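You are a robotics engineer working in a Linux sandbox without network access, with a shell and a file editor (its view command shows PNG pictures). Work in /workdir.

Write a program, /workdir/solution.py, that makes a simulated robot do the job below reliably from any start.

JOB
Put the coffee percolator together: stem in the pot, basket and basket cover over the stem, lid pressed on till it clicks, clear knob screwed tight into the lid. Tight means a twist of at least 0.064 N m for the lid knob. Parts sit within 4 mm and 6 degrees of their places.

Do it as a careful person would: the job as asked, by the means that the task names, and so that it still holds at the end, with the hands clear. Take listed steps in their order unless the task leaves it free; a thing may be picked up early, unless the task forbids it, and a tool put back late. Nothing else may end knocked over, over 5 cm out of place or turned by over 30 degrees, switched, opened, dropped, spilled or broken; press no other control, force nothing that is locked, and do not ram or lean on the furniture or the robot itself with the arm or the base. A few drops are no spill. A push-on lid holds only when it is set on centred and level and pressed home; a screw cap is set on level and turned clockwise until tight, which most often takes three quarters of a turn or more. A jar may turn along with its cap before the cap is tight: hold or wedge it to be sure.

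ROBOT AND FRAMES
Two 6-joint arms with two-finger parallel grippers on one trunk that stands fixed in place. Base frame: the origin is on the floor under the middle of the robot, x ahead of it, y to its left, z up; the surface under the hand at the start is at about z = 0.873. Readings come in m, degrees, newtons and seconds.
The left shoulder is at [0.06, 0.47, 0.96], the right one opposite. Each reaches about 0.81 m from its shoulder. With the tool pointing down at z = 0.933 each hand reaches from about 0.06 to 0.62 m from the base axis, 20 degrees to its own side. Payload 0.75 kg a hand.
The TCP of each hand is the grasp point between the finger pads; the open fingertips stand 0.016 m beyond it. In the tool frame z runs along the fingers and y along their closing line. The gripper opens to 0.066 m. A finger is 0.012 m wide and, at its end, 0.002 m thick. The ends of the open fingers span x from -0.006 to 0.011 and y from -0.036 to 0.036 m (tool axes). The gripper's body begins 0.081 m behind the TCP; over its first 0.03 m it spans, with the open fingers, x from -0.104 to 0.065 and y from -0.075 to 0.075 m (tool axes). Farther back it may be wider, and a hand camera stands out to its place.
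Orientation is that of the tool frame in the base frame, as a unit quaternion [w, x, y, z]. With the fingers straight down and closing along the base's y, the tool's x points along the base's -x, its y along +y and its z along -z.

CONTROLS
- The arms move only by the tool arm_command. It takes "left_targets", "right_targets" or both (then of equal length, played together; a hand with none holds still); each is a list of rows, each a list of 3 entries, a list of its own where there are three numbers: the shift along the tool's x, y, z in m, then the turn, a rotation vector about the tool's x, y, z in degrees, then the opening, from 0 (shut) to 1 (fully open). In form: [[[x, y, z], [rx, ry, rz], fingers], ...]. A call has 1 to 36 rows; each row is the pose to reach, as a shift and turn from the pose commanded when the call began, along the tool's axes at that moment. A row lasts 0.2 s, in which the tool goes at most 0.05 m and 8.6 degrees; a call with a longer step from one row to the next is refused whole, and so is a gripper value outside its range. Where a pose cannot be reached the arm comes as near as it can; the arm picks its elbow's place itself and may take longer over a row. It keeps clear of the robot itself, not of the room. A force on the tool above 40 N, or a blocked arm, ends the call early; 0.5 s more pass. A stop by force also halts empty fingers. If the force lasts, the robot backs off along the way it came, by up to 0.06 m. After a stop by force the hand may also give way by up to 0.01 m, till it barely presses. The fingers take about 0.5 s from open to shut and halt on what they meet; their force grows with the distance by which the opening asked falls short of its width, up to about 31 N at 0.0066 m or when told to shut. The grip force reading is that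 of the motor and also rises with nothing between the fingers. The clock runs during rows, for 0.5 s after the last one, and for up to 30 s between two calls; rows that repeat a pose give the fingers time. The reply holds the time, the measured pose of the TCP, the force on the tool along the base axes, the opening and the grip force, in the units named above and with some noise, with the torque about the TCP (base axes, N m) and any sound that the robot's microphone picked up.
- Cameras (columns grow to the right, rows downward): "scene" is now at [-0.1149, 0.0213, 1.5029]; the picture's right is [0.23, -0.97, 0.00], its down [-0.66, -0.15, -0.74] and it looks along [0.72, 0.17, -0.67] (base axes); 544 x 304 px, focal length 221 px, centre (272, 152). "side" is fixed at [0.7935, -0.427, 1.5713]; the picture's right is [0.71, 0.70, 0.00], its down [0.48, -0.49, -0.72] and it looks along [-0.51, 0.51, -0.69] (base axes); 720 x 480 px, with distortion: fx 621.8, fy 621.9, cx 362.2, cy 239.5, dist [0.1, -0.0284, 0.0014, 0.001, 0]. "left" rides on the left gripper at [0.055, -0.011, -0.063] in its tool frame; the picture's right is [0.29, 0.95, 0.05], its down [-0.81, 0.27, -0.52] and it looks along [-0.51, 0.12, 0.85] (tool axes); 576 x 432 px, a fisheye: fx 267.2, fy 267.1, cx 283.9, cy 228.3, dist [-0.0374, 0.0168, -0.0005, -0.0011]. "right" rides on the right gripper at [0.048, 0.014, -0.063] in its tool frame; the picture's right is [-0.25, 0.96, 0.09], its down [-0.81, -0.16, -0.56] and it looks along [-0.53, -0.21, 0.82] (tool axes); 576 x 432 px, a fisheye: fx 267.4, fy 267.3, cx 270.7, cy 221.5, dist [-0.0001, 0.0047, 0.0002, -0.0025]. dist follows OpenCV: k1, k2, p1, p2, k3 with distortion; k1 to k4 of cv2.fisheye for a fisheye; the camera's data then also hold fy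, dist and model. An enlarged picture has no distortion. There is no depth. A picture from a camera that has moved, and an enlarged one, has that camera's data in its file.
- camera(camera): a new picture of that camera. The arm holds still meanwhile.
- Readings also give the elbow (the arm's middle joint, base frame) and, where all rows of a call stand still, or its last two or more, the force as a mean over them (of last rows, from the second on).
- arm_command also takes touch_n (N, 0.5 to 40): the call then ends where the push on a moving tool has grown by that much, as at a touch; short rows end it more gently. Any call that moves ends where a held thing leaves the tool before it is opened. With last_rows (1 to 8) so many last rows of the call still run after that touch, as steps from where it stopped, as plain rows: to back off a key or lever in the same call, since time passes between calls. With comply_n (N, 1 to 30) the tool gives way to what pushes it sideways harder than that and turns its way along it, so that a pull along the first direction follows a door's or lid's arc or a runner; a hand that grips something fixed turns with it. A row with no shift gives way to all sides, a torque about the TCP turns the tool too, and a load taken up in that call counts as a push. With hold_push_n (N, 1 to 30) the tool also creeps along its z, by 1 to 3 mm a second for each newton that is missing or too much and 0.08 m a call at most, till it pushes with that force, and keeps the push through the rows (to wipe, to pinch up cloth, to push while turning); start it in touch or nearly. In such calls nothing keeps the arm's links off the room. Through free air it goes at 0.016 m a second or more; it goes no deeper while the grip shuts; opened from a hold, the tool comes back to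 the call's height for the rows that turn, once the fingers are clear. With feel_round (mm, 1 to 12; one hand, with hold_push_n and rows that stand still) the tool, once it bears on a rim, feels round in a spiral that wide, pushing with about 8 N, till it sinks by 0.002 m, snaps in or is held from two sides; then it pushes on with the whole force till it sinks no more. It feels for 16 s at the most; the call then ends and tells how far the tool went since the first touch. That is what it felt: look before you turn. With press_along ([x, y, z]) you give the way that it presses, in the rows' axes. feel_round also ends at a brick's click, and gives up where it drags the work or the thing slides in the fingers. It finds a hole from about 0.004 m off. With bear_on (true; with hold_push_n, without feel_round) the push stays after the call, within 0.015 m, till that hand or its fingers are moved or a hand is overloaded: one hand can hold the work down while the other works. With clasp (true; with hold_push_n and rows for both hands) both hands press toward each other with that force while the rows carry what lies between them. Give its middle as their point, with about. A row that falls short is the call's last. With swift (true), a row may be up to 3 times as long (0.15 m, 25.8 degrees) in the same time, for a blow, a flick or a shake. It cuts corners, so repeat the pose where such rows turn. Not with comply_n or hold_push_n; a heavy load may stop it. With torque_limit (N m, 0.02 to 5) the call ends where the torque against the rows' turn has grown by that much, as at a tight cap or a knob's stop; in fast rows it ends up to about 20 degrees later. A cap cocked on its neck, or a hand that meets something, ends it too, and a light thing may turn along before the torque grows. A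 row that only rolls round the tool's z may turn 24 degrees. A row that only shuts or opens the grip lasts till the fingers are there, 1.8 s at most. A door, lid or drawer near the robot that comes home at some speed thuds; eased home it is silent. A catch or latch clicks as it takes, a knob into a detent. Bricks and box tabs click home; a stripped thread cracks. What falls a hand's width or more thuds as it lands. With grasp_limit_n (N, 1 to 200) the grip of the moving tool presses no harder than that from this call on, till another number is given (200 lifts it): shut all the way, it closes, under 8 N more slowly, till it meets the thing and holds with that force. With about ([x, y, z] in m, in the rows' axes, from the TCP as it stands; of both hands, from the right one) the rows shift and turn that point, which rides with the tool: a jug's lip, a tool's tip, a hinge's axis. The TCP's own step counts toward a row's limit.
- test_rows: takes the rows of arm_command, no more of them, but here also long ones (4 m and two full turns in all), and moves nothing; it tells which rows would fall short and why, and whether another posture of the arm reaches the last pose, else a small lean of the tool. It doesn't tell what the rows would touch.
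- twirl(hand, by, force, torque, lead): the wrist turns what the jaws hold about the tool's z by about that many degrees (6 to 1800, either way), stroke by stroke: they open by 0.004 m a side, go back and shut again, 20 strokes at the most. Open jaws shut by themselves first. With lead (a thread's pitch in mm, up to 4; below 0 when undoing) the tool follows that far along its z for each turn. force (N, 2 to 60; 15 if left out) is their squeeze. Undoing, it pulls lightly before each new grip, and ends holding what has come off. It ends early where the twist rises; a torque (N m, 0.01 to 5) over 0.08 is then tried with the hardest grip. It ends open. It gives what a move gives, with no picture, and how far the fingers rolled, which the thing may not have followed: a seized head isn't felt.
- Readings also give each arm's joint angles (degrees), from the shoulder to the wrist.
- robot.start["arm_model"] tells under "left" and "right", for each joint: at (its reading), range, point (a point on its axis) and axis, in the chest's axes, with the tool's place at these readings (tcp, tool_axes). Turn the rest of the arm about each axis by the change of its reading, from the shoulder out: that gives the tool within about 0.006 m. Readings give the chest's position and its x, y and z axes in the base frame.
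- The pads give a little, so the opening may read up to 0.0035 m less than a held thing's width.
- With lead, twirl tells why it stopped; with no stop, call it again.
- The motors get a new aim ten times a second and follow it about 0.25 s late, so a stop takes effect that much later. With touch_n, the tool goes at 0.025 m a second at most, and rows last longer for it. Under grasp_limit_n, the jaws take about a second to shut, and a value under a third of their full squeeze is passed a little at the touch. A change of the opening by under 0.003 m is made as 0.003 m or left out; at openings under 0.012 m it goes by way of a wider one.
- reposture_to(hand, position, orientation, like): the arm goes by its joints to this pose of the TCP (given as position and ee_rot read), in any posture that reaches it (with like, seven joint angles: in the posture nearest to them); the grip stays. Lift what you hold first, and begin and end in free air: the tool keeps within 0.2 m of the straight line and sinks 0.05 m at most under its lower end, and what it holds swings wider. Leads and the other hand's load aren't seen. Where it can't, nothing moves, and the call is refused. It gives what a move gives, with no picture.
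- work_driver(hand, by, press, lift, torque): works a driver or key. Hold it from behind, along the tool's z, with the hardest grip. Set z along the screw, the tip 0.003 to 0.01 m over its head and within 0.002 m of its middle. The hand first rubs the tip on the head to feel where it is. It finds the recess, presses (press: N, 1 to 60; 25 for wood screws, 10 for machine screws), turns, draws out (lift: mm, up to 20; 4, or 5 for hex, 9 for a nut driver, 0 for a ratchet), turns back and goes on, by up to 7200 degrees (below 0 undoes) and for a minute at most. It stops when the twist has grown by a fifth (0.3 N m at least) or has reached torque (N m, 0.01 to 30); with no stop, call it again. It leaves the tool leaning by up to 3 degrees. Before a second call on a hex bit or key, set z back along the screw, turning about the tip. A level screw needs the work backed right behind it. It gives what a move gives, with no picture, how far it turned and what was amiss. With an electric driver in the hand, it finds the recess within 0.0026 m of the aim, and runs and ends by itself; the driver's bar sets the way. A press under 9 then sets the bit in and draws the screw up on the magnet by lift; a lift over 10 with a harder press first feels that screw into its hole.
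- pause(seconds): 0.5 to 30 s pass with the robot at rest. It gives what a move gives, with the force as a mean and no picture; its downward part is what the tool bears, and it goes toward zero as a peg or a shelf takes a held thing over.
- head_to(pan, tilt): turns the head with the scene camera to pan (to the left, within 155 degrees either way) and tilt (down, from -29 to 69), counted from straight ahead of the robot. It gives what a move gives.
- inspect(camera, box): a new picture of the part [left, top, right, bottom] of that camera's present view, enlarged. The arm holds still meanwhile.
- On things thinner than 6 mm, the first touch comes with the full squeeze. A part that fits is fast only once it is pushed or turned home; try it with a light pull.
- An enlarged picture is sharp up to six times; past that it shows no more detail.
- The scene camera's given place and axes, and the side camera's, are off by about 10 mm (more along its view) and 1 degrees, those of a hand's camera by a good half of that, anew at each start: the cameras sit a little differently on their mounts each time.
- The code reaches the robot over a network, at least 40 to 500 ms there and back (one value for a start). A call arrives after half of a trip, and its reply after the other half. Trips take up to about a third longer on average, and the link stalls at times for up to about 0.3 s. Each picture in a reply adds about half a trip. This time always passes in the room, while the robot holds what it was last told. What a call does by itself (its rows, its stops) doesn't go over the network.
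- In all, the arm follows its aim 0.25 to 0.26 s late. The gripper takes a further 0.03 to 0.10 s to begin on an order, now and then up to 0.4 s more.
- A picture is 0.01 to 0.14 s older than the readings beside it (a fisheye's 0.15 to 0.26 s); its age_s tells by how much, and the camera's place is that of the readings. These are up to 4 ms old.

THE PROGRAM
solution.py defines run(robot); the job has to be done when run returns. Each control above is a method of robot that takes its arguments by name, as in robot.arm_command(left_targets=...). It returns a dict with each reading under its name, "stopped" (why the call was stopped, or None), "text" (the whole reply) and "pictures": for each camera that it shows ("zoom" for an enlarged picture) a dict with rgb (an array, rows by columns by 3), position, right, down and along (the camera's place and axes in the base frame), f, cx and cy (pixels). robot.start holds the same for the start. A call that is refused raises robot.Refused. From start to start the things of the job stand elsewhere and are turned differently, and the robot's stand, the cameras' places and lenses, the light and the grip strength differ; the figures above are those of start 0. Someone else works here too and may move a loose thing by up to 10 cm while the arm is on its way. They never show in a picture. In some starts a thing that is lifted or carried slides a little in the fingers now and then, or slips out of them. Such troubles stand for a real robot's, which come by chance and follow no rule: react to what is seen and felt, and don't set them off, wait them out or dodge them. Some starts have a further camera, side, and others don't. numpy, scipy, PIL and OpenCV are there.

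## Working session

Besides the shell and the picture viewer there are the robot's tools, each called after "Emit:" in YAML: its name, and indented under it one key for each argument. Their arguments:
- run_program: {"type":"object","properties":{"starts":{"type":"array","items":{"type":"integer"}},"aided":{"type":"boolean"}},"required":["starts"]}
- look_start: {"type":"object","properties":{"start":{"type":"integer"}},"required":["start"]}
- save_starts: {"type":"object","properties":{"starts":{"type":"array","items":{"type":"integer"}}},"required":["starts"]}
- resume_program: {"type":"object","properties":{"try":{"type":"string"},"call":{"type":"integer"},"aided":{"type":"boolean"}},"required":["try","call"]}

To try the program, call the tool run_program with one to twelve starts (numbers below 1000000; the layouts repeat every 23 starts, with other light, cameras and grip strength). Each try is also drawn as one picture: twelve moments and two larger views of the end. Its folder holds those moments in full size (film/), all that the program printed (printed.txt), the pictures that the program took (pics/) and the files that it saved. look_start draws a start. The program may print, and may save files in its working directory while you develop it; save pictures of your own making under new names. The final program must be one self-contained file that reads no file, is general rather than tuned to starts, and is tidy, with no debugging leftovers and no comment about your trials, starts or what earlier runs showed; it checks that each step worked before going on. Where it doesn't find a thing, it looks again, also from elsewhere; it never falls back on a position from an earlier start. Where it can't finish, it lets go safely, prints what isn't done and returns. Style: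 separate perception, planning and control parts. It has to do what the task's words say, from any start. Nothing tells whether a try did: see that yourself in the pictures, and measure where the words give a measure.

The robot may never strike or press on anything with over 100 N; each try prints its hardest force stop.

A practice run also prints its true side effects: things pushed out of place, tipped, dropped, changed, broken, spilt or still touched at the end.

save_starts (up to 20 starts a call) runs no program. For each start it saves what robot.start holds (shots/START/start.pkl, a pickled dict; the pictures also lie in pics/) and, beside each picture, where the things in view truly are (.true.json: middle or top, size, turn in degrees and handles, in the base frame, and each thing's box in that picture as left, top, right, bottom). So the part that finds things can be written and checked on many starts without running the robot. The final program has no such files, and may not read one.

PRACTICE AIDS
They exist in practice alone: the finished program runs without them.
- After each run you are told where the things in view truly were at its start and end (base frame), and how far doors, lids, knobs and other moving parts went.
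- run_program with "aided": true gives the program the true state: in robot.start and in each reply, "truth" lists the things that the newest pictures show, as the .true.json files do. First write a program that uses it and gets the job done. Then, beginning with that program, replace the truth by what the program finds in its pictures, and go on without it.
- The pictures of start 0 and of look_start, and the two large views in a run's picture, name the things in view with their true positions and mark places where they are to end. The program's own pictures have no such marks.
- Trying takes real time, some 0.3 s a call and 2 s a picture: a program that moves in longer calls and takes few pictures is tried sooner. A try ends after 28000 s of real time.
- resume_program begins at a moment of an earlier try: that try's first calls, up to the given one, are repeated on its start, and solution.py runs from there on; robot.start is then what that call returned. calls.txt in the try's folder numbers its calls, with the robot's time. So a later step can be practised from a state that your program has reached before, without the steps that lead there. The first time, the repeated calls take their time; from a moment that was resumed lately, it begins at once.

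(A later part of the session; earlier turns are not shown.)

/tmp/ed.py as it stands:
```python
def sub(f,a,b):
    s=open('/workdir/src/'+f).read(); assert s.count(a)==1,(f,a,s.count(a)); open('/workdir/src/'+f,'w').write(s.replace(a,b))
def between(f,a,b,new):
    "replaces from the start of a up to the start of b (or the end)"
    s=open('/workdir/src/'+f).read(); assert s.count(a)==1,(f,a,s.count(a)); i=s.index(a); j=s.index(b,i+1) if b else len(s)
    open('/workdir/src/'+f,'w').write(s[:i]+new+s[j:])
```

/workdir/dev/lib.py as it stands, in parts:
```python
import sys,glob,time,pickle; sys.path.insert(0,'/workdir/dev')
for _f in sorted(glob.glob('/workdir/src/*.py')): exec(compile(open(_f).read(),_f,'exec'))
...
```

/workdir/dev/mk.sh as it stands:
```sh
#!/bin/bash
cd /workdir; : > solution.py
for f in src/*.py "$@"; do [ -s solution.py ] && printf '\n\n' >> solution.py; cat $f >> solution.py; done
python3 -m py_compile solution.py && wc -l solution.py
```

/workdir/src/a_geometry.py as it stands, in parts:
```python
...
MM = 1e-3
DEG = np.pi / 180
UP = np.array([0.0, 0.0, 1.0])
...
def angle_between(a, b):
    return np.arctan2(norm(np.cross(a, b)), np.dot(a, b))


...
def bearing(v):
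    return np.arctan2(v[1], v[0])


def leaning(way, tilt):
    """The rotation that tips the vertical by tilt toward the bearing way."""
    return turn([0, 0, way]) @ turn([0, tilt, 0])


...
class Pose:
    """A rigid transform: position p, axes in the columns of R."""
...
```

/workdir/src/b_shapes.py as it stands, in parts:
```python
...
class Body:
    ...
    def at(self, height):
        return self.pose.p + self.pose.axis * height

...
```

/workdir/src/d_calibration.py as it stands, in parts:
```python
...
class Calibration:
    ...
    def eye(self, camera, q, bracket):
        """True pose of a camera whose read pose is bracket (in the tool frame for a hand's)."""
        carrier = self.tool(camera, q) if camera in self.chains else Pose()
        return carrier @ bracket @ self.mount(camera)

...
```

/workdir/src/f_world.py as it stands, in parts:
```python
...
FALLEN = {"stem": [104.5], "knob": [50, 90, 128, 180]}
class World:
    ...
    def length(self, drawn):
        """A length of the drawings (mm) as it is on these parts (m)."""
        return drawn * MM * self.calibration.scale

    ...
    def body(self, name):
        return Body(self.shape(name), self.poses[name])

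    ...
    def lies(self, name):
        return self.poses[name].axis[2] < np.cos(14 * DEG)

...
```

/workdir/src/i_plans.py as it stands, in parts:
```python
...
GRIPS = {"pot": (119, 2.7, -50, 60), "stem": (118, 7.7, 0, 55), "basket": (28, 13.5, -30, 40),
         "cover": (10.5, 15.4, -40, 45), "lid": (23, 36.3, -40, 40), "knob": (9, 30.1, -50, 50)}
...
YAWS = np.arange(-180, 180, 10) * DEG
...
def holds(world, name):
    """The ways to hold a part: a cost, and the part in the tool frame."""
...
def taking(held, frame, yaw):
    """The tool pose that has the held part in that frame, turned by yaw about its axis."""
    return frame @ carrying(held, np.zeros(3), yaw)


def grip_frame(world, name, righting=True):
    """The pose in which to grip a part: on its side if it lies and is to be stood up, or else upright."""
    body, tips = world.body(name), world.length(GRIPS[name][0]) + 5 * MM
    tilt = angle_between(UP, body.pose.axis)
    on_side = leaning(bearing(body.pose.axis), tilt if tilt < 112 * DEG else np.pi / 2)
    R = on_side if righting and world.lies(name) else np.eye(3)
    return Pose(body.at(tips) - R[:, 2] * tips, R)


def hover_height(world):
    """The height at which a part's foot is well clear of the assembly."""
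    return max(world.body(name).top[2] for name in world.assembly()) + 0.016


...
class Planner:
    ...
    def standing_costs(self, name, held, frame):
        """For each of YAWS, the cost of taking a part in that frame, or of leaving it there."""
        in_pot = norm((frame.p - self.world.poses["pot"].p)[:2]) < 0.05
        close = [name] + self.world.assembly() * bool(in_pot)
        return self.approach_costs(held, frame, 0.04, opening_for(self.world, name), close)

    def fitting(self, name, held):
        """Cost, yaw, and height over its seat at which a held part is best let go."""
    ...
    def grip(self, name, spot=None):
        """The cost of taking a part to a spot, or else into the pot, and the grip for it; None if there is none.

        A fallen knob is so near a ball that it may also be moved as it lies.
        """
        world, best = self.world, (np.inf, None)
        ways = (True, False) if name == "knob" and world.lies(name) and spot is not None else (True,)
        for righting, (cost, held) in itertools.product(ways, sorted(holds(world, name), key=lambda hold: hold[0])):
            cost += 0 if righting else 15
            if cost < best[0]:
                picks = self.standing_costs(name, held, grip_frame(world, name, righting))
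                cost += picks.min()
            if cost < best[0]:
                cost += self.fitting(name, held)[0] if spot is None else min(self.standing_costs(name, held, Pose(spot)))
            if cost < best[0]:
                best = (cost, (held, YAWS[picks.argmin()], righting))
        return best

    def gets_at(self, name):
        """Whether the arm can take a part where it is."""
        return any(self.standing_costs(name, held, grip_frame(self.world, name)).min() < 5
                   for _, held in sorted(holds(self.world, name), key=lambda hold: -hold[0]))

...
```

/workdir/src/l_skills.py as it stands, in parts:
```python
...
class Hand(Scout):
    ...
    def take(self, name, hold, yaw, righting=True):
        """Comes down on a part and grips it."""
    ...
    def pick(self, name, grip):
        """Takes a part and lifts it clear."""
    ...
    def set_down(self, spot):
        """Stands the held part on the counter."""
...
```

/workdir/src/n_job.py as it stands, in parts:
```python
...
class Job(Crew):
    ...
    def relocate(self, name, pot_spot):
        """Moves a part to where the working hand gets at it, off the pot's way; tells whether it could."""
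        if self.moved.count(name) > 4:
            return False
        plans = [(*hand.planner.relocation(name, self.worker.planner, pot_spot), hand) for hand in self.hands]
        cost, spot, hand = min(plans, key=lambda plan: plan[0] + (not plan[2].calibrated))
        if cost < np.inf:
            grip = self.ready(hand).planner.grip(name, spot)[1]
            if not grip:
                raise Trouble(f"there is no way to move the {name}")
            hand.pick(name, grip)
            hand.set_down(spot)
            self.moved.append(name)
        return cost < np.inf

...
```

```bash
cd /workdir; cat src/k_hand.py src/l_skills.py
```

```text
# ---------------------------------------------------------------------------
# Control: going places and looking
# ---------------------------------------------------------------------------

class Scout:
    """An arm with its camera: goes places and looks at parts."""

    def __init__(self, robot, world, arm):
        self.world, self.arm, self.calibration = world, arm, world.calibration
        self.camera = Camera(robot, arm.side, world.calibration, arm)
        self.planner = Planner(world, arm)
        self.rest = self.planner.rest
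        self.load, self.held, self.calibrated = None, None, False

    def go(self, goals):
        """Goes to the first of the goals that there is a clear way to; tells whether there was one."""
        arm = self.arm
        pilot = self.planner.pilot(max(arm.gap, arm.opening), self.held)
        route = next(filter(None, (pilot.route(arm.tool, goal) for goal in goals)), None)
        if route:
            arm.follow([arm.joints_for(pose) for pose in route], 0.02 if self.held else 0.035)
        return bool(route)

    def travel(self, *goals):
        if not self.go(goals):
            raise Trouble(f"the {self.arm.side} arm has no clear way")

    def parked(self):
        return norm(self.arm.tool.p - self.rest.p) < 0.04

    def park(self):
        if not self.parked():
            turned = [Pose(self.rest.p, turn(UP * angle) @ self.arm.tool.R) for angle in (0, 0.7, -0.7, 1.5, -1.5)]
            self.travel(*(turned if self.held else [self.rest]))

    def face(self, target, but, earlier=(), distances=(0.2, 0.25, 0.3)):
        """Goes to where the camera shows a point, if there is such a place; tells whether there is."""
        views = self.planner.viewpoints(self.camera.mount, target, distances, self.world.neighbours(but), earlier)
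        there = not self.load and self.go(itertools.islice(views, 6))
        if there and self.arm.opening < FULL_GAP:
            self.arm.grip(FULL_GAP)
        return there

    def own_screens(self, but=None):
        """What of the hand and its load may hide a part."""
        tool = self.arm.tool
        fingers = [Block(tool.to_world(corners), 1.5 * MM) for corners in finger_corners(self.arm.gap)]
        return fingers + ([Body(self.held.shape, tool @ self.held.pose)] if self.load not in (None, but) else [])

    def screens(self, but):
        return self.own_screens(but) + self.world.screens(but)

    def shows(self, name):
        """Whether the middle of a part is in open view."""
        eye, body = self.camera.pose, self.world.body(name)
        middle = body.at(body.shape.pivot)
        return (angle_between(eye.axis, middle - eye.p) < 33 * DEG
                and not hidden(middle[None], eye.p, self.screens(name))[0])

    def sight(self, name, reach, pose=None, tilt=3 * DEG):
        """Takes a picture of where a part should be; returns it with the sighting, or with None."""
        guess = Body(self.world.shape(name), pose or self.world.poses[name])
        shot, screens = self.camera.look([guess], 0.7 * reach), self.screens(name)
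        sighting = locate(shot, guess, screens, reach, tilt)
        return shot, sighting if sighting.sure() else None

    def check_place(self, name, reach=0.015):
        """Looks at a part from here, and returns how far it is from where it was believed to be."""
        world, believed = self.world, self.world.poses[name]
        sighting = self.sight(world.landmark(name)[0], reach)[1]
        if not sighting or angle_between(sighting.pose.axis, believed.axis) > 10 * DEG:
            raise Missing(name)
        world.note(name, sighting)
        return norm(world.poses[name].p - believed.p)

    def examine(self, name, place, tilts, reach):
        """Takes a close look for a part that rests within reach of a place; returns the sighting, or None."""
        guesses = [Body(self.world.shape(name), rest.shifted(place)) for rest in self.world.rests(name, tilts)]
        shot, screens = self.camera.look(guesses, reach), self.screens(name)
        sightings = [locate(shot, guess, screens, reach, 5 * DEG) for guess in guesses]
        return max((one for one in sightings if one.sure() and one.shown > 0.35), key=Sighting.merit, default=None)

    def calibrate(self, views):
        """Calibrates camera and arm on the fingers, and on the standing parts as seen from several sides."""
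        world, calibration, earlier = self.world, self.calibration, []
        for gap in (0.03, FULL_GAP):
            self.arm.grip(gap)
            self.camera.calibrate_mount()
        names = [name for name in ["pot", *world.loose()] if world.stands(world.poses[name]) and name != "knob"]
        names.sort(key=lambda name: self.planner.reach(world.poses[name].p))
        near = [name for name in names if self.planner.reach(world.poses[name].p) < 0.75] or names[:1]
        for name in set(names) - set(calibration.marks):
            calibration.add_mark(name, world.poses[name].p, known=True)
        for first in itertools.islice(itertools.cycle(near), views):
            if not self.face(world.body(first).middle, first, earlier, (0.22, 0.28)):
                continue
            earlier.append(self.arm.q)
            for name in [first] + [name for name in names if name != first and self.shows(name)][:2]:
                doubt = self.camera.doubt(world.poses[name].p)
                shot, sighting = self.sight(name, np.clip(3.5 * doubt, 0.015, 0.05))
                if sighting and sighting.shown > 0.55 and likeness(shot, sighting, self.screens(name)) > 1:
                    calibration.add_standing(name, shot, sighting)
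                    world.adopt_marks()
        calibration.marks.clear()
        self.calibrated = True
# ---------------------------------------------------------------------------
# Control: taking, setting down and fitting the parts
# ---------------------------------------------------------------------------

TIPS = np.array([0, 0, FINGERTIP])
# The twist that the wrist's own friction shows as, and the twist beyond it to which the knob is tightened (N m).
WRIST_DRAG, TIGHT = 0.09, 0.1
# The knob is turned in steps of 20 degrees; so many make up a stroke, and half a turn.
STROKE, HALF_TURN = 16, 9


class Hand(Scout):
    """A scout that also handles the parts."""

    def take(self, name, hold, yaw, righting=True):
        """Comes down on a part and grips it."""
        arm, world = self.arm, self.world
        above = UP * (world.shape(name).height - world.length(GRIPS[name][0]) + 0.012)
        arm.opening = opening_for(world, name)
        self.travel(taking(hold, grip_frame(world, name, righting), yaw).shifted(above + UP * 0.012))
        for _ in range(3):
            moved = self.check_place(name)
            frame = grip_frame(world, name, righting)
            goal = taking(hold, frame, yaw)
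            arm.line(goal.shifted(above), 0.008)
            if moved < 5 * MM:
                break
        arm.settle(goal.shifted(above), TIPS, 2 * MM, 4 * MM, 3)
        arm.line(goal, 0.008)
        blocked = norm(arm.miss(goal, TIPS)[:3]) > 6 * MM
        if blocked or norm(arm.settle(goal, TIPS, 1 * MM, 1.2 * MM, 4) / [3.5, 3.5, 5]) > MM:
            raise Trouble(f"the fingers do not get round the {name}")
        arm.shut()
        if not self.feels(name):
            raise Trouble(f"the fingers have not got hold of the {name}")
        pose = frame if world.lies(name) else world.poses[name]
        self.load, self.held = name, Body(world.shape(name), arm.tool.inverse() @ pose)

    def feels(self, name):
        width = self.world.length(GRIPS[name][1])
        return max(width - 5 * MM, 1 * MM) < self.arm.gap < width + 3 * MM

    def held_pose(self):
        return self.arm.tool @ self.held.pose

    def pick(self, name, grip):
        """Takes a part and lifts it clear."""
        world = self.world
        self.take(name, *grip)
        rise = hover_height(world) - world.poses[name].p[2] if world.in_pot(name) else 0.025
        del world.poses[name]
        self.arm.line(self.arm.tool.shifted(UP * rise), 0.01)
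        self.check_hold()

    def check_hold(self):
        """Looks at how the part lies in the fingers."""
        if not self.feels(self.load):
            raise Trouble(f"the {self.load} has slipped")
        sighting = (self.sight(self.load, 0.008, self.held_pose(), 5 * DEG)[1]
                    or self.sight(self.load, 0.016, self.held_pose(), 10 * DEG)[1])
        if sighting:
            self.held.pose = self.arm.tool.inverse() @ sighting.pose

    def let_go(self, rise=0.04):
        """Opens the fingers and draws them up off the part."""
        arm, name, pose = self.arm, self.load, self.held_pose()
        self.world.put(name, self.world.standing(pose.p) if self.world.stands(pose) else pose)
        self.load = self.held = None
        arm.grip(opening_for(self.world, name) - 0.007)
        self.lift(rise)

    def lift(self, rise):
        self.arm.line(self.arm.chain.raised(self.arm.tool, self.arm.tool.p[2] + rise), 0.01)

    def back_off(self):
        """Opens the empty fingers a little, and draws them up from whatever they are near."""
        if not self.parked():
            self.arm.grip(max(self.arm.opening, self.arm.gap + 0.012))
            self.lift(0.04)

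    def set_down(self, spot):
        """Stands the held part on the counter."""
        arm, name = self.arm, self.load
        costs = self.planner.standing_costs(name, self.held, Pose(spot))
        if costs.min() == np.inf:
            raise Trouble(f"there is no way to set the {name} down")
        yaw = YAWS[costs.argmin()]
        self.travel(carrying(self.held, spot + UP * 0.025, yaw))
        self.check_hold()
        arm.line(carrying(self.held, spot - UP * 2 * MM, yaw), 0.006, free=False)
        self.let_go()
        self.check_place(name)

    def draw_pot(self, spot):
        """Takes the pot by its rim, and draws it over the counter with most of its weight borne."""
        grip = self.planner.rim_grip(spot)[1]
        if not grip:
            raise Trouble("there is no way to take the pot")
        self.take("pot", *grip)
        arm, start = self.arm, self.arm.tool
        shift = (spot - self.world.poses["pot"].p) * [1, 1, 0]
        for step, pace in ((UP * 0.01, 0.004), (UP * 0.01 + shift, 0.01), (shift, 0.004)):
            arm.line(start.shifted(step), pace, free=False)
        self.let_go()
        self.check_place("pot", 0.02)

    def aim_for(self, name, yaw):
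        """Looks past the held part at what it goes into or over; returns the middle of that one's top."""
        world, mate = self.world, MATES[name]
        for _ in range(3):
            hover = carrying(self.held, np.r_[world.body(mate).top[:2], hover_height(world)], yaw)
            marks = np.vstack([world.body(part).crown() for part in ("pot", mate)])
            self.travel(*itertools.islice(self.planner.asides(self.camera.mount, self.held, hover, marks), 4))
            if self.check_place("pot") < 8 * MM:
                break
        top = world.body(mate).top
        sighting = mate != "pot" and self.sight(mate, 5 * MM, tilt=1 * DEG)[1]
        return point_at_height(sighting, sighting.shape.height, top[2]) if sighting else top

    def set_in(self, name):
        """Brings the held part down to its seat; the fingers stay shut."""
        arm, world = self.arm, self.world
        cost, yaw, drop = self.planner.fitting(name, self.held)
        if cost == np.inf:
            raise Trouble(f"the {name} cannot be brought to the pot as it is held")
        top = self.aim_for(name, yaw)
        hover = np.r_[top[:2], hover_height(world)]
        depth = top[2] - world.seat(name).p[2] - drop
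        self.check_hold()
        for aside in [0 * UP] + [1.5 * MM * heading(angle) for angle in YAWS[::9]]:
            arm.line(carrying(self.held, hover + aside, yaw), 0.01)
            if not self.held.shape.clear:
                self.check_hold()
            if self.lower(carrying(self.held, top + aside, yaw), depth):
                return
        arm.line(carrying(self.held, hover, yaw), 0.01)
        raise Trouble(f"the {name} does not go down to its seat")

    def lower(self, entry, depth):
        """Lowers the held part by depth from the pose at which it enters; tells whether it went in."""
        arm, foot = self.arm, self.held.pose.p
        if self.load == "stem":
            entry, depth = entry.shifted(-UP * (depth - 0.008)), 0.008
        for height, across in ((9 * MM, 1.0 * MM), (3.5 * MM, 0.6 * MM)):
            arm.line(entry.shifted(UP * height), 0.012 if self.load == "stem" else 0.004)
            arm.settle(entry.shifted(UP * height), foot, across, 2 * MM, 6)
        for sunk in sorted({min(depth + 2 * MM, 0.011), depth + 2 * MM}):
            goal = entry.shifted(-UP * sunk)
            arm.line(goal, 0.004 if sunk < 0.012 else 0.008, free=False)
            if -arm.miss(goal, foot)[2] > 6.5 * MM:
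                return False
        return True

    def lid_clicked(self):
        """Whether the lid has been heard to click home, and not to pop off since."""
        sounds = [sound for sound in self.arm.sounds if sound in ("snap", "click", "pop")]
        return bool(sounds) and sounds[-1] != "pop"

    def press_home(self):
        """Pushes down what the fingers hold, ever harder, till the lid clicks."""
        arm, q, point = self.arm, self.arm.q, self.arm.tool.to_world(TIPS)
        for force in (6, 12, 16, 19, 22, 25, 28, 31):
            arm.send([arm.pushing(q, point, force)] * 4)
            if self.lid_clicked():
                break
        self.ease_off(force)

    def ease_off(self, force):
        arm = self.arm
        arm.send([arm.pushing(arm.q, arm.tool.to_world(TIPS), share * force) for share in (0.6, 0.3, 0, 0)])
        arm.unsure[:] = True

    def seated(self, name):
        """Looks at a part that has been set in, notes where it is, and tells whether it sits right."""
        world = self.world
        self.check_place("pot")
        seat, shape = world.seat(name), world.shape(name)
        sighting = self.sight(name, 0.008, seat)[1]
        if not sighting:
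            raise Missing(name)
        off = point_at_height(sighting, shape.height, seat.p[2] + shape.height) - UP * shape.height - seat.p
        high = sighting.at(shape.pivot)[2] - seat.p[2] - shape.pivot
        right = (norm(off[:2]) < 4 * MM and angle_between(sighting.pose.axis, UP) < 5 * DEG
                 and (abs(high) < 3.5 * MM or name == "stem"))
        world.put(name, seat.shifted(off * [1, 1, 0]) if right else sighting.pose)
        return right

    def grip_knob(self):
        """Shuts the fingers on the knob in the lid, with the wrist wound back all the way."""
        arm, world = self.arm, self.world
        arm.opening = opening_for(world, "knob")
        if norm(arm.tool.p - self.planner.over_lid(0.005).p) > 0.01:
            self.travel(self.planner.over_lid(0.035), self.planner.over_lid(0.028))
        else:
            arm.follow([arm.joints_for(self.planner.over_lid(0.007))])
        self.check_place("pot", 0.01)
        goal = self.planner.over_lid(0.005)
        arm.line(goal, 0.008)
        arm.settle(goal, TIPS, 0.7 * MM, 1.5 * MM, 5)
        arm.shut()
        return self.feels("knob")

    def turn_knob(self, twists, force):
        """One clockwise stroke of the wrist on the gripped knob, pushing down; tells whether it came tight.

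        A knob that is tight before half a turn sits cocked, and is turned back.
        """
        arm, roll = self.arm, np.eye(6)[5] * self.arm.chain.mirror
        aim, tight = arm.pushing(arm.q, arm.tool.to_world(TIPS), force), False
        arm.send([aim] * 3)
        for angle in np.arange(1, STROKE + 1) * 20 * DEG:
            arm.send([aim + roll * (angle - back) for back in (10 * DEG, 0, 0)])
            twists.append(arm.twist())
            if tight := min(twists[-2:]) > np.percentile(twists + [WRIST_DRAG] * 6, 40) + TIGHT:
                break
        if tight and len(twists) < HALF_TURN:
            arm.send([aim + roll * back for back in np.arange(angle, 0, -10 * DEG)])
        self.ease_off(force)
        if not self.lid_clicked():
            self.press_home()
        arm.grip(opening_for(self.world, "knob"))
        return tight

    def take_off_knob(self):
        """Lifts the knob between the fingers off the lid, unless the lid comes along; tells whether it did."""
        arm, world = self.arm, self.world
        arm.shut()
        start = arm.tool
        self.lift(0.04)
        if not self.sight("lid", 0.008)[1]:
            arm.line(start, 0.006, free=False)
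            arm.grip(opening_for(world, "knob"))
            return False
        self.load = world.fitted.pop()
        self.held = Body(world.shape("knob"), start.inverse() @ world.poses.pop("knob"))
        return True

    def give_up_load(self):
        """Lowers what is held till it rests on something, and lets it go."""
        arm = self.arm
        while (height := self.held_pose().p[2] - self.world.counter) > 1 * MM:
            goal = arm.tool.shifted(-UP * min(height + 2 * MM, 0.012))
            arm.line(goal, 0.006, free=False)
            if arm.tool.p[2] > goal.p[2] + 0.6 * min(height + 2 * MM, 0.012):
                break
        self.let_go()
```

```bash
cd /workdir; cat src/m_crew.py src/f_world.py; sed -n '/^def knob/,/^def /p;/KNOB/p' src/b_shapes.py | head -40
```

```text
# ---------------------------------------------------------------------------
# Control: finding the parts with the head and both hands
# ---------------------------------------------------------------------------

class Crew:
    """The head and both hands. The left hand does the work, and the right one helps."""

    def __init__(self, robot):
        chains = {side: Chain(robot.start, side) for side in ("left", "right")}
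        self.robot, self.calibration = robot, Calibration(chains, counter=0.87)
        self.world = World(self.calibration)
        self.hands = [Hand(robot, self.world, Arm(robot, side, self.calibration)) for side in chains]
        self.worker, self.helper = self.hands
        self.head, self.first_view = Camera(robot, "scene", self.calibration), None

    def middle(self):
        """The middle of the counter that the arms reach."""
        return np.array([0.45, 0.05, self.world.counter])

    def ready(self, hand):
        """Has the other hand get out of the way, and this one calibrated."""
        for other in self.hands:
            if other is not hand:
                other.park()
        if not hand.calibrated:
            hand.calibrate(6 if hand is self.worker else 4)
        return hand

    def nearest_hand(self, point):
        far = self.worker.planner.reach(point) > 0.72 > self.helper.planner.reach(point)
        return self.ready(self.helper if far else self.worker)

    def survey(self):
        """Finds the parts and the free room, and calibrates the cameras and the working arm."""
        if not self.first_view:
            self.look_over()
        self.ready(self.worker)
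        for name in ORDER:
            if name not in self.world.poses:
                self.chart()
                self.seek_on_counter(name, fallen=False)
        self.chart()

    def look_over(self):
        """Finds the opaque parts from the head."""
        for hand in self.hands:
            hand.arm.follow([hand.arm.joints_for(hand.rest)], 0.04)
        for pan, tilt in ((5, 45), (15, 42), (-10, 42)):
            self.robot.head_to(pan=pan, tilt=tilt)
            self.head.adopt(self.head.picture())
            view, found = self.head.overview(), {}
            for name in ("pot", "stem", "lid", "basket", "cover"):
                if sighting := find(view, SHAPES[name], [Pose()], self.middle(), 0.45, [*found.values()], 0.08):
                    found[name] = sighting
            if "pot" in found:
                break
        else:
            raise Trouble("the pot cannot be found")
        for name, sighting in found.items():
            self.calibration.add_mark(name, sighting.pose.p)
            self.calibration.add_standing(name, view, sighting)
        self.world.adopt_marks()
        self.first_view = view
        self.chart()

    def chart(self):
        """Reads the pot's handle and the bare counter off the first view, as it is calibrated by now."""
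        world, view = self.world, self.first_view
        view.pose = self.head.pose
        world.handle = find_handle(view, world.body("pot"), world.neighbours("pot"), world.handle)
        world.worktop = Worktop(view, world.counter, list(map(world.body, world.poses)), world.screens())

    def seek(self, name, fallen):
        """Finds a part anew, first where it was last; tells whether it did."""
        return (self.world.in_pot(name) and self.seek_in_pot(name)
                or self.seek_on_counter(name, fallen) or self.seek_in_pot(name))

    def seek_in_pot(self, name):
        """Looks into the pot from two sides. A knob lost over the pot is left to be felt for in the lid."""
        world, hand, earlier = self.world, self.ready(self.worker), []
        while name not in ("pot", "knob") and len(earlier) < 2:
            earlier.append(hand.arm.q)
            if hand.face(world.body("pot").top, "pot", earlier):
                if sighting := hand.examine(name, world.seat(name).p + UP * 0.01, (0, 10, 20, 30), 0.03):
                    world.put(name, sighting.pose)
                    return True
        return name == "knob" and world.in_pot(name)

    def seek_on_counter(self, name, fallen):
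        world = self.world
        for view, screens, middle, reach in self.search_views(name):
            screens = screens + world.neighbours(name)
            if sighting := self.make_out(name, fallen, view, screens, middle, reach):
                world.note(name, sighting)
                if name == "pot":
                    world.handle = find_handle(view, world.body("pot"), screens, world.handle)
                return True
        return False

    def search_views(self, name):
        """Views in which to look for a part: near where it was, from the head, then from above the counter."""
        world = self.world
        if name in world.poses:
            middle = world.body(name).middle
            hand = self.nearest_hand(middle)
            hand.face(middle, name, [hand.arm.q], (0.24, 0.3))
            yield hand.camera.wide(), hand.own_screens(), world.standing(middle).p, 0.15
        for hand in self.hands:
            hand.park()
        yield self.head.overview(), [], self.middle(), 0.45
        for spot in self.worker.planner.search_spots(name, self.head.pose.p):
            hand = self.nearest_hand(spot)
            if hand.face(spot + UP * 0.015, name, distances=(0.24, 0.3, 0.36)):
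                yield hand.camera.wide(), hand.own_screens(), spot, 0.15

    def make_out(self, name, fallen, view, screens, middle, reach):
        """A sighting of a part that is in that view, or None. What is clear or lies down takes a closer look."""
        world = self.world
        landmark, height = world.landmark(name)
        shape = world.shape(landmark)
        hit = find(view, shape, [Pose(UP * height)], middle, reach, screens, 0.02)
        if hit and not shape.clear:
            return hit
        if fallen and name == "stem":
            hit = find(view, shape, world.rests(name, FALLEN[name]), middle, reach, screens, 0.02)
        leads = [Body(shape, resting_pose(hit, world.counter)).middle] if hit else []
        if shape.clear:
            leads += list(world.worktop.oddities(view, screens, middle, reach, shape.radius))
        for lead in leads:
            hand = self.nearest_hand(lead)
            if hand.face(lead, name):
                sighting = hand.examine(name, world.standing(lead).p, [0, *FALLEN[name]], 0.016)
                if sighting and sighting.merit() > 0.56:
                    return sighting
        return None
# ---------------------------------------------------------------------------
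# Perception: what is believed about the parts
# ---------------------------------------------------------------------------

ORDER = ["stem", "basket", "cover", "lid", "knob"]
# Height of each part's foot over that of the pot when it has been set in, in mm.
SEATS = {"pot": 0.0, "stem": 3.5, "basket": 67.2, "cover": 107.3, "lid": 127.2, "knob": 157.5}
# Tilts (degrees) at which the parts that can be stood up again come to rest after a fall.
FALLEN = {"stem": [104.5], "knob": [50, 90, 128, 180]}


class World:
    """Where the parts were last seen, and which of them are in the pot."""

    def __init__(self, calibration):
        self.calibration = calibration
        self.poses, self.fitted = {}, []
        self.handle, self.worktop = 0.0, None

    @property
    def counter(self):
        return self.calibration.counter

    def length(self, drawn):
        """A length of the drawings (mm) as it is on these parts (m)."""
        return drawn * MM * self.calibration.scale

    def shape(self, name):
        return SHAPES[name].scaled(self.calibration.scale)

    def body(self, name):
        return Body(self.shape(name), self.poses[name])

    def standing(self, place):
        return Pose([place[0], place[1], self.counter])

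    def stands(self, pose):
        """Whether a part at this pose stands upright on the counter."""
        return pose.axis[2] > np.cos(10 * DEG) and abs(pose.p[2] - self.counter) < 0.02

    def lies(self, name):
        return self.poses[name].axis[2] < np.cos(14 * DEG)

    def rests(self, name, tilts):
        """Poses of a part at these tilts and all bearings, as it rests with its middle over the origin."""
        shape, poses = self.shape(name), []
        for tilt in np.multiply(tilts, DEG):
            count = 1 + int(np.sin(tilt) * np.clip(shape.height / (4 * MM), 20, 36))
            for way in np.arange(count) * 2 * np.pi / count:
                body = Body(shape, Pose(R=leaning(way, tilt)))
                poses.append(body.pose.shifted(-np.r_[body.middle[:2], body.bottom()]))
        return poses

    def seat(self, name):
        return self.poses["pot"].shifted(UP * self.length(SEATS[name]))

    def assembly(self):
        return ["pot", *self.fitted]

    def landmark(self, name):
        """The part by which to find that one, and how high it sits: a lid hides most of its pot."""
        return ("lid", self.length(SEATS["lid"])) if name == "pot" and "lid" in self.fitted else (name, 0.0)

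    def loose(self):
        return [name for name in self.poses if name not in self.assembly()]

    def footprint(self, name):
        """Discs (x, y, radius) that cover a part as seen from above."""
        body = self.body(name)
        return np.array([(*body.at(z)[:2], r) for r, z in body.shape.profile])

    def room_round(self, name, points):
        """How far points lie from a part, as seen from above."""
        discs = self.footprint(name)
        return (norm(points[..., None, :2] - discs[:, :2]) - discs[:, 2]).min(axis=-1)

    def crowding(self, name):
        """The loose parts that may keep a hand from that one, the nearest first."""
        gaps = {other: self.room_round(name, self.body(other).middle) - self.shape(other).radius
                for other in self.loose() if other != name}
        return sorted((other for other in gaps if gaps[other] < 0.07), key=gaps.get)

    def screens(self, but=None):
        """What may hide a part."""
        screens = [self.body(name) for name in self.poses if name != but]
        return screens + handle_and_spout(self.body("pot"), self.handle)

    def neighbours(self, name):
        """What may hide a part that has been moved."""
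        return list(map(self.body, self.loose())) if name == "pot" else self.screens(name)

    def put(self, name, pose):
        """Notes where a part is; what is in the pot goes along with it."""
        if name == "pot":
            for inside in self.fitted:
                self.poses[inside] = self.poses[inside].shifted(pose.p - self.poses["pot"].p)
        self.poses[name] = pose

    def note(self, name, sighting):
        """Takes in a sighting of a part's landmark."""
        height = self.landmark(name)[1]
        self.put(name, resting_pose(sighting, self.counter + height).shifted(-UP * height))

    def adopt_marks(self):
        """Takes over the places of the parts that the calibration has been done on."""
        for name, mark in self.calibration.marks.items():
            self.put(name, self.standing(self.calibration.state[mark:mark + 2]))

    def foreseen(self, spots, due):
        """The world as it will be with some parts at other spots, when that part is due."""
        later = copy.copy(self)
        later.poses = {**self.poses, **{name: Pose(spot) for name, spot in spots.items()}}
        later.fitted = ORDER[:ORDER.index(due)]
        later.poses.update({name: later.seat(name) for name in later.fitted})
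        return later

    def in_pot(self, name):
        """Whether a part is in or on the pot, fitted or not."""
        return name in self.poses and norm((self.body(name).middle - self.poses["pot"].p)[:2]) < 0.05


def point_at_height(sighting, mark, height):
    """The point at mark on a sighted part's axis, its depth weighed against the height it should have."""
    point = sighting.at(mark)
    ray = unit(point - sighting.eye.p)
    vagueness = ray @ np.linalg.inv(sighting.weight[:5, :5] + np.eye(5))[:3, :3] @ ray
    vagueness += (norm(point - sighting.eye.p) * 0.25 * MM / sighting.shape.radius) ** 2
    return point + ray * ray[2] * (height - point[2]) * vagueness / (vagueness * ray[2] ** 2 + (1 * MM) ** 2)


def resting_pose(sighting, level):
    """The pose that a sighting speaks for, given that a part near that level rests on it."""
    shape, pose = sighting.shape, sighting.pose
    mark = shape.pivot if shape.height < 0.14 * shape.scale else 0.1
    if abs(sighting.bottom() - level) > 0.04:
        return pose
    if pose.axis[2] > np.cos(10 * DEG):
        return Pose(point_at_height(sighting, mark, level + mark) - UP * mark)
    height = level + sighting.at(mark)[2] - sighting.bottom()
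    return pose.shifted(point_at_height(sighting, mark, height) - sighting.at(mark))
```

```bash
cd /workdir; cat src/b_shapes.py
```

```text
# ---------------------------------------------------------------------------
# Perception: the shapes of the parts and of the fingers
# ---------------------------------------------------------------------------

class Shape:
    """A solid of revolution about z, its foot at z = 0.

    profile: corners (radius, height) in mm; rings: the corners that show as circles;
    sides: the corners that begin a face with a visible limb; pivot: height of its plainest ring.
    """

    def __init__(self, profile, rings, sides, pivot, clear=False, scale=1.0):
        self.drawing = (profile, rings, sides, pivot, clear)
        self.profile = np.array(profile, float) * MM * scale
        self.rings, self.sides, self.clear, self.scale = rings, sides, clear, scale
        self.pivot = pivot * MM * scale
        self.radius, self.height = self.profile.max(axis=0)

    def scaled(self, scale):
        return Shape(*self.drawing, scale)

    def outline(self, eye):
        """Points and tangents of the edges that show from the eye (all in the shape's frame)."""
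        points, tangents = [], []
        for r, z in self.profile[self.rings]:
            a = np.linspace(0, 2 * np.pi, int(np.clip(3 * r / MM, 30, 120)), endpoint=False)
            points.append(np.c_[r * np.cos(a), r * np.sin(a), z + 0 * a])
            tangents.append(np.c_[-np.sin(a), np.cos(a), 0 * a])
        for i in self.sides:
            (r0, z0), (r1, z1) = self.profile[i:i + 2]
            cosine = (r0 + (r1 - r0) / (z1 - z0) * (eye[2] - z0)) / max(norm(eye[:2]), 1e-9)
            if abs(cosine) < 0.95:
                count = int(np.clip(np.hypot(z1 - z0, r1 - r0) / (1.5 * MM), 3, 50))
                for a in bearing(eye) + np.array([-1, 1]) * np.arccos(cosine):
                    foot, span = heading(a) * r0 + UP * z0, heading(a) * (r1 - r0) + UP * (z1 - z0)
                    points.append(foot + np.outer((np.arange(count) + 0.5) / count, span))
                    tangents.append(np.tile(unit(span), (count, 1)))
        points, tangents = np.vstack(points), np.vstack(tangents)
        shown = ~self.hides(points, eye)
        return points[shown], tangents[shown]

    def hides(self, points, eye):
        """Which of the points this solid hides from the eye."""
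        hidden = np.zeros(len(points), bool)
        if self.clear:
            return hidden
        length, ray = norm(eye - points), unit(eye - points)
        rr = (ray[:, :2] ** 2).sum(1)
        rp = (ray[:, :2] * points[:, :2]).sum(1)
        pp = (points[:, :2] ** 2).sum(1)
        with np.errstate(all="ignore"):
            for (r0, z0), (r1, z1) in zip(self.profile[:-1], self.profile[1:]):
                if z0 == z1:
                    t = (z0 - points[:, 2]) / ray[:, 2]
                    hits = [(t, (np.sqrt(rr * t * t + 2 * rp * t + pp) - r0) / (r1 - r0))]
                else:
                    slope = (r1 - r0) / (z1 - z0)
                    m, n = r0 + slope * (points[:, 2] - z0), slope * ray[:, 2]
                    a, b, c = rr - n * n, rp - m * n, pp - m * m
                    roots = [(sign * np.sqrt(b * b - a * c) - b) / a for sign in (-1, 1)]
                    hits = [(t, (points[:, 2] + t * ray[:, 2] - z0) / (z1 - z0)) for t in roots]
                for t, share in hits:
                    hidden |= (t > 0.35 * MM) & (t < length) & (share >= 0) & (share <= 1)
        return hidden


SHAPES = {
    "pot": Shape([(0, 0), (51.1, 0), (52.1, 1.45), (49.2, 132.75), (49.86, 132.75), (49.86, 134.95),
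                  (47.16, 134.95), (47.16, 132.75), (48, 132.75), (50, 13.1), (40.9, 6.55), (40.9, 3),
                  (0, 3)], rings=[2, 4, 5, 6, 7, 9, 10], sides=[2], pivot=134),
    "stem": Shape([(0, 0), (38.5, 0), (39.44, 3.2), (28.53, 9), (3.83, 20), (3.83, 59), (8.69, 63.65),
                   (3.83, 63.65), (3.83, 141.35), (2.71, 142.85), (0, 142.85)],
                  rings=[2, 3, 6, 8, 9], sides=[4, 7], pivot=3),
    "basket": Shape([(4.33, 0), (37.5, 0), (38.52, 1.95), (38.52, 44.33), (37.33, 44.33), (37.36, 2.7),
                     (6.75, 2.7), (6.75, 43.8), (6.25, 44.3), (4.33, 44.3), (4.33, 0)],
                    rings=[2, 3, 4, 5, 8, 9], sides=[2, 6], pivot=44),
    "cover": Shape([(4.3, 4), (41.67, 0), (40.86, 6.15), (7.71, 7.75), (7.71, 19), (7.22, 19.5),
                    (4.3, 19.5), (4.3, 4)], rings=[1, 2, 3, 5, 6], sides=[1, 3], pivot=6),
    "lid": Shape([(11.3, 15), (44.6, 0), (46, 7.6), (50, 7.6), (50.15, 9.7), (32.2, 17.3),
                  (18.14, 20.25), (18.14, 32.6), (17.7, 33.1), (12.37, 33.1), (11.3, 31.65), (11.3, 15)],
                 rings=[3, 4, 6, 7, 9, 10], sides=[6], pivot=10),
    "knob": Shape([(0, 0), (9.68, 0), (10.58, 1.2), (10.58, 6.6), (15.07, 6.6), (15.07, 20), (11.4, 25.8),
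                   (5.8, 28.4), (0, 28.4)], rings=[1, 3, 4, 5], sides=[2, 4, 5], pivot=12, clear=True),
}


class Body:
    """A shape at a pose."""

    def __init__(self, shape, pose):
        self.shape, self.pose = shape, pose

    def at(self, height):
        return self.pose.p + self.pose.axis * height

    @property
    def middle(self):
        return self.at(self.shape.height / 2)

    @property
    def top(self):
        return self.at(self.shape.height)

    def extent(self):
        """Some points that span the body."""
        round_about = np.array([heading(a) for a in np.arange(12) * np.pi / 6])
        return self.pose.to_world(np.vstack([round_about * r + UP * z for r, z in self.shape.profile]))

    def bottom(self):
        return self.extent()[:, 2].min()

    def crown(self):
        """Some points round the top of the body."""
        points = self.extent()
        return points[np.argsort(points @ self.pose.axis)[-24:]]

    def outline(self, eye):
        points, tangents = self.shape.outline(self.pose.to_local(eye))
        return self.pose.to_world(points), tangents @ self.pose.R.T

    def hides(self, points, eye):
        return self.shape.hides(self.pose.to_local(points), self.pose.to_local(eye))


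class Block:
    """The convex hull of some corners, grown by a margin."""

    def __init__(self, corners, margin=0.0):
        self.planes = ConvexHull(corners).equations - [0, 0, 0, margin]

    def hides(self, points, eye):
        height = points @ self.planes[:, :3].T + self.planes[:, 3]
        rise = (eye - points) @ self.planes[:, :3].T + 1e-12
        enter = np.where(rise < 0, -height / rise, 0).max(axis=1).clip(0, None)
        leave = np.where(rise > 0, -height / rise, 1).min(axis=1).clip(None, 1)
        return enter < leave


def hidden(points, eye, screens):
    """Which of the points any of the screens hides from the eye."""
    return np.any([np.zeros(len(points), bool)] + [screen.hides(points, eye) for screen in screens], axis=0)


# The middle line of the pot's handle as (radius, height), and the corners of the spout opposite to it.
HANDLE = MM * np.array([(52, 116), (78, 116), (89, 104), (86, 52), (77, 42), (54, 36)])
HANDLE_RADIUS = 6 * MM
SPOUT = MM * np.array([(-69, 0, 131), (-48, -15, 133), (-48, 15, 133), (-51, 0, 85)])


def handle_line(pot, angle):
    """Evenly spaced points along the middle of a handle that points that way."""
    marks = np.r_[0, np.cumsum(norm(np.diff(HANDLE, axis=0)))]
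    r, z = [np.interp(np.linspace(0, marks[-1], 40), marks, column) for column in HANDLE.T]
    return pot.pose.p + pot.shape.scale * (np.outer(r, heading(angle)) + np.outer(z, pot.pose.axis))


def spout_corners(pot, angle):
    return pot.pose.p + pot.shape.scale * SPOUT @ turn(UP * angle).T


def handle_and_spout(pot, angle):
    """Blocks that hide what the pot's handle and spout hide."""
    line, girth = handle_line(pot, angle), 1.3 * HANDLE_RADIUS * np.vstack([np.eye(3), -np.eye(3)])
    pieces = [(line[first:first + 11, None] + girth).reshape(-1, 3) for first in range(0, 40, 10)]
    return [Block(corners) for corners in pieces + [spout_corners(pot, angle)]]


# One finger in the tool frame; y counts outward from its gripping face.
FINGER_CORNERS = MM * np.array([
    (7.34, 0.36, 18.09), (7.01, 2.22, 18.51), (-2.54, 0.19, 17.77), (0.94, 2.21, 0.14),
    (-18.54, 7.55, -54.89), (9.46, 6.55, -42.77), (17.89, 6.43, -37.32), (-27.74, 7.18, -52.33),
    (17.71, 25.05, -34.03), (-2.54, 2.2, 17.77), (-27.74, 28, -52.33)])
FINGER_EDGES = [(1, 8), (0, 2), (2, 7), (3, 4), (3, 5), (0, 6)]


def finger_corners(gap):
    return [(FINGER_CORNERS + [0, gap / 2, 0]) * [1, side, 1] for side in (-1, 1)]


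class Fingers:
    """The edges of both fingers that their own camera sees, in the tool frame."""

    pivot, radius, height = 0.0, 0.05, 0.0

    def __init__(self, gap):
        self.gap = gap

    def outline(self, eye):
        points, tangents = [], []
        for corners in finger_corners(self.gap):
            for a, b in corners[np.array(FINGER_EDGES)]:
                shares = np.linspace(0.06, 0.85, 24) if norm(b - a) > 0.02 else np.linspace(0.2, 0.8, 10)
                points.append(a + np.outer(shares, b - a))
                tangents.append(np.tile(unit(b - a), (len(shares), 1)))
        return np.vstack(points), np.vstack(tangents)
```

```bash
cd /workdir/dev; cat > /tmp/e1.py <<'EOF'
import sys; sys.path.insert(0,'/workdir/dev')
from ed import *
between('i_plans.py','def grip_frame(world, name, righting=True):','def hover_height','''def rightings(world, name):
    """Costs and axes of the frames in which a part may be gripped; it is let go with that frame upright.

    A fallen knob is so near a ball that it may also be turned up by stages, or moved as it lies.
    """
    axis = world.poses[name].axis
    tilt = angle_between(UP, axis) if world.lies(name) else 0.0
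    options = [(0, leaning(bearing(axis), tilt))]
    if name == "knob" and tilt:
        ways = YAWS[::6] if tilt > 160 * DEG else [bearing(axis)]
        options += [(rest / 8, leaning(way, tilt - rest * DEG))
                    for rest in FALLEN[name] for way in ways if (rest - 15) * DEG < tilt]
    return options


def grip_frame(world, name, axes=np.eye(3)):
    """The frame with these axes that shares with a part the point where it is gripped."""
    tips = world.length(GRIPS[name][0]) + 5 * MM
    return Pose(world.body(name).at(tips) - axes[:, 2] * tips, axes)


''')
between('i_plans.py','''        """The cost of taking a part to a spot, or else into the pot, and the grip for it; None if there is none.

''','    def gets_at','''        """The cost of taking a part to a spot, or else into the pot, and the grip for it; None if there is none."""
        world, best = self.world, (np.inf, None)
        for detour, axes in rightings(world, name)[:1 if spot is None else None]:
            for cost, held in sorted(holds(world, name), key=lambda hold: hold[0]):
                cost += detour
                if cost < best[0]:
                    picks = self.standing_costs(name, held, grip_frame(world, name, axes))
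                    cost += picks.min()
                if cost < best[0] and spot is None:
                    cost += self.fitting(name, held)[0]
                elif cost < best[0]:
                    cost += self.standing_costs(name, held, Pose(spot)).min()
                if cost < best[0]:
                    best = (cost, (held, YAWS[picks.argmin()], axes))
        return best

''')
sub('l_skills.py','def take(self, name, hold, yaw, righting=True):','def take(self, name, hold, yaw, axes=np.eye(3)):')
sub('l_skills.py','taking(hold, grip_frame(world, name, righting), yaw)','taking(hold, grip_frame(world, name, axes), yaw)')
sub('l_skills.py','frame = grip_frame(world, name, righting)','frame = grip_frame(world, name, axes)')
sub('n_job.py','''            hand.pick(name, grip)
            hand.set_down(spot)
            self.moved.append(name)
''','''            lay = self.world.lies(name)
            hand.pick(name, grip)
            hand.set_down(spot)
            self.moved.append(name)
            if lay and name == "knob":
                self.missing.add(name)
''')
EOF
python3 /tmp/e1.py; cat ed.py; grep -n "righting\|grip_frame" ../src/*.py *.py; sed -n '/^def leaning/,/^$/p' ../src/a_geometry.py; cat t_fall.py
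```

```text
def sub(f,a,b):
    s=open('/workdir/src/'+f).read(); assert s.count(a)==1,(f,a,s.count(a)); open('/workdir/src/'+f,'w').write(s.replace(a,b))
def between(f,a,b,new):
    "replaces from the start of a up to the start of b (or the end)"
    s=open('/workdir/src/'+f).read(); assert s.count(a)==1,(f,a,s.count(a)); i=s.index(a); j=s.index(b,i+1) if b else len(s)
    open('/workdir/src/'+f,'w').write(s[:i]+new+s[j:])
../src/c_vision.py:135:        righting = np.r_[0, 0, 0, np.cross(pose.axis, upright)] / tilt ** 2
../src/c_vision.py:136:        pose = pose.nudged(np.linalg.solve(H + prior, J.T @ (stiffness * offset) + righting))
../src/i_plans.py:48:def rightings(world, name):
../src/i_plans.py:63:def grip_frame(world, name, axes=np.eye(3)):
../src/i_plans.py:153:        for detour, axes in rightings(world, name)[:1 if spot is None else None]:
../src/i_plans.py:157:                    picks = self.standing_costs(name, held, grip_frame(world, name, axes))
../src/i_plans.py:169:        return any(self.standing_costs(name, held, grip_frame(self.world, name)).min() < 5
../src/l_skills.py:20:        self.travel(taking(hold, grip_frame(world, name, axes), yaw).shifted(above + UP * 0.012))
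../src/l_skills.py:23:            frame = grip_frame(world, name, axes)
def leaning(way, tilt):
    """The rotation that tips the vertical by tilt toward the bearing way."""
    return turn([0, 0, way]) @ turn([0, tilt, 0])

# dev only: lets a part fall again and again, and has it stood up
PARTS=['knob']*8; TILTS=(30,110); HEIGHT=(0.01,0.04)
def tell(robot,name):
    for t in robot.camera(camera='scene').get('truth',[]):
        if NAMES.get(t['name'])==name: log('  TRUTH',name,np.array(t['centre'])/MM,'tilt',t['tilt'],'yaw',t['yaw']); return t['centre'][2]>0.8
    return True
def drop(s,rng):
    arm,name=s.arm,s.load; pilot=s.planner.pilot(arm.gap,s.held); spots=s.planner.spots(0.12); spots=spots[s.planner.reach(spots)<0.62]
    for _ in range(60000):
        b=Body(s.held.shape,Pose(R=leaning(rng.uniform(0,6.3),rng.uniform(*TILTS)*DEG)@turn(UP*rng.uniform(0,6.3))))
        tool=b.pose.shifted(rng.choice(spots)-np.r_[b.middle[:2],b.bottom()-rng.uniform(*HEIGHT)])@s.held.pose.inverse()
        if tool.axis[2]<0 and s.planner.strain(tool)<3 and pilot.clearance(tool)>0.008 and s.go([tool]): break
    log('DROP',name,s.held_pose().p/MM,s.held_pose().axis); arm.grip(arm.gap+0.025); s.lift(0.05); arm.grip(0); return tell(arm.robot,name)
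def run(robot):
    rng=np.random.default_rng(int(abs(sum(robot.start['left_contact_force'])*1000+robot.start['left_position'][0]*1e6)))
    J=Job(Counting(robot)); J.survey(); J.surveyed=True; W=J.world; todo=list(PARTS); name=todo[0]; bad=0
    for _ in range(150):
        try:
            if J.upset: J.recover()
            elif J.missing: J.regain(min(J.missing))
            elif W.lies(name) or J.worker.planner.grip(name,W.poses[name].p)[0]>5:
                J.moved.clear()
                if not(J.relocate(name,W.poses['pot'].p) or any(J.relocate(o,W.poses['pot'].p) for o in W.crowding(name))): log('STUCK',name); break
                tell(J.robot,name)
            elif not todo: break
            elif name!=todo[0]: name=todo[0]
            else:
                J.ready(J.worker).pick(name,J.worker.planner.grip(name,W.poses[name].p)[1]); todo.pop(0); J.upset=True; bad=0
                if not drop(J.worker,rng): break
        except Trouble as e:
            getattr(e,'seen',0) or log('TROUBLE',e); J.upset=True; bad+=1
            if isinstance(e,Missing): J.missing.add(e.name)
            if bad>5: break
    log('END')
```

```bash
cd /workdir; grep -n "take\|grip" dev/t_full.py | head -20; dev/mk.sh dev/dbg.py dev/t_full.py; python3 -c "import solution"; cat dev/brief.sh
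```

```text
2:trace(Hand,'take','set_down','draw_pot','set_in','let_go','seated','turn_knob','press_home','give_up_load')
10:after(Hand,'take',lambda s,r,n,h,*y:log('  took gap %.1f pitch %d'%(s.arm.gap/MM,pit(h)),'q',s.arm.q/DEG))
2518 solution.py
#!/bin/bash
# short digest of runs
for d in /workdir/runs/$1*; do echo "== $(basename $d) $(tail -1 $d/log.txt | cut -c1-60) $(tail -1 $d/printed.txt 2>/dev/null| cut -c1-100)"; grep -E "TROUBLE|!!|SEEK|RELOCATE|False|twists True" $d/log.txt | grep -vE "twists False|snap None|RELOCATE|TROUBLE.*was stopped|^.[23]. [0-9]*s. SEEK  knob" | cut -c1-130 | uniq -f2 | head -${2:-14}; done
```

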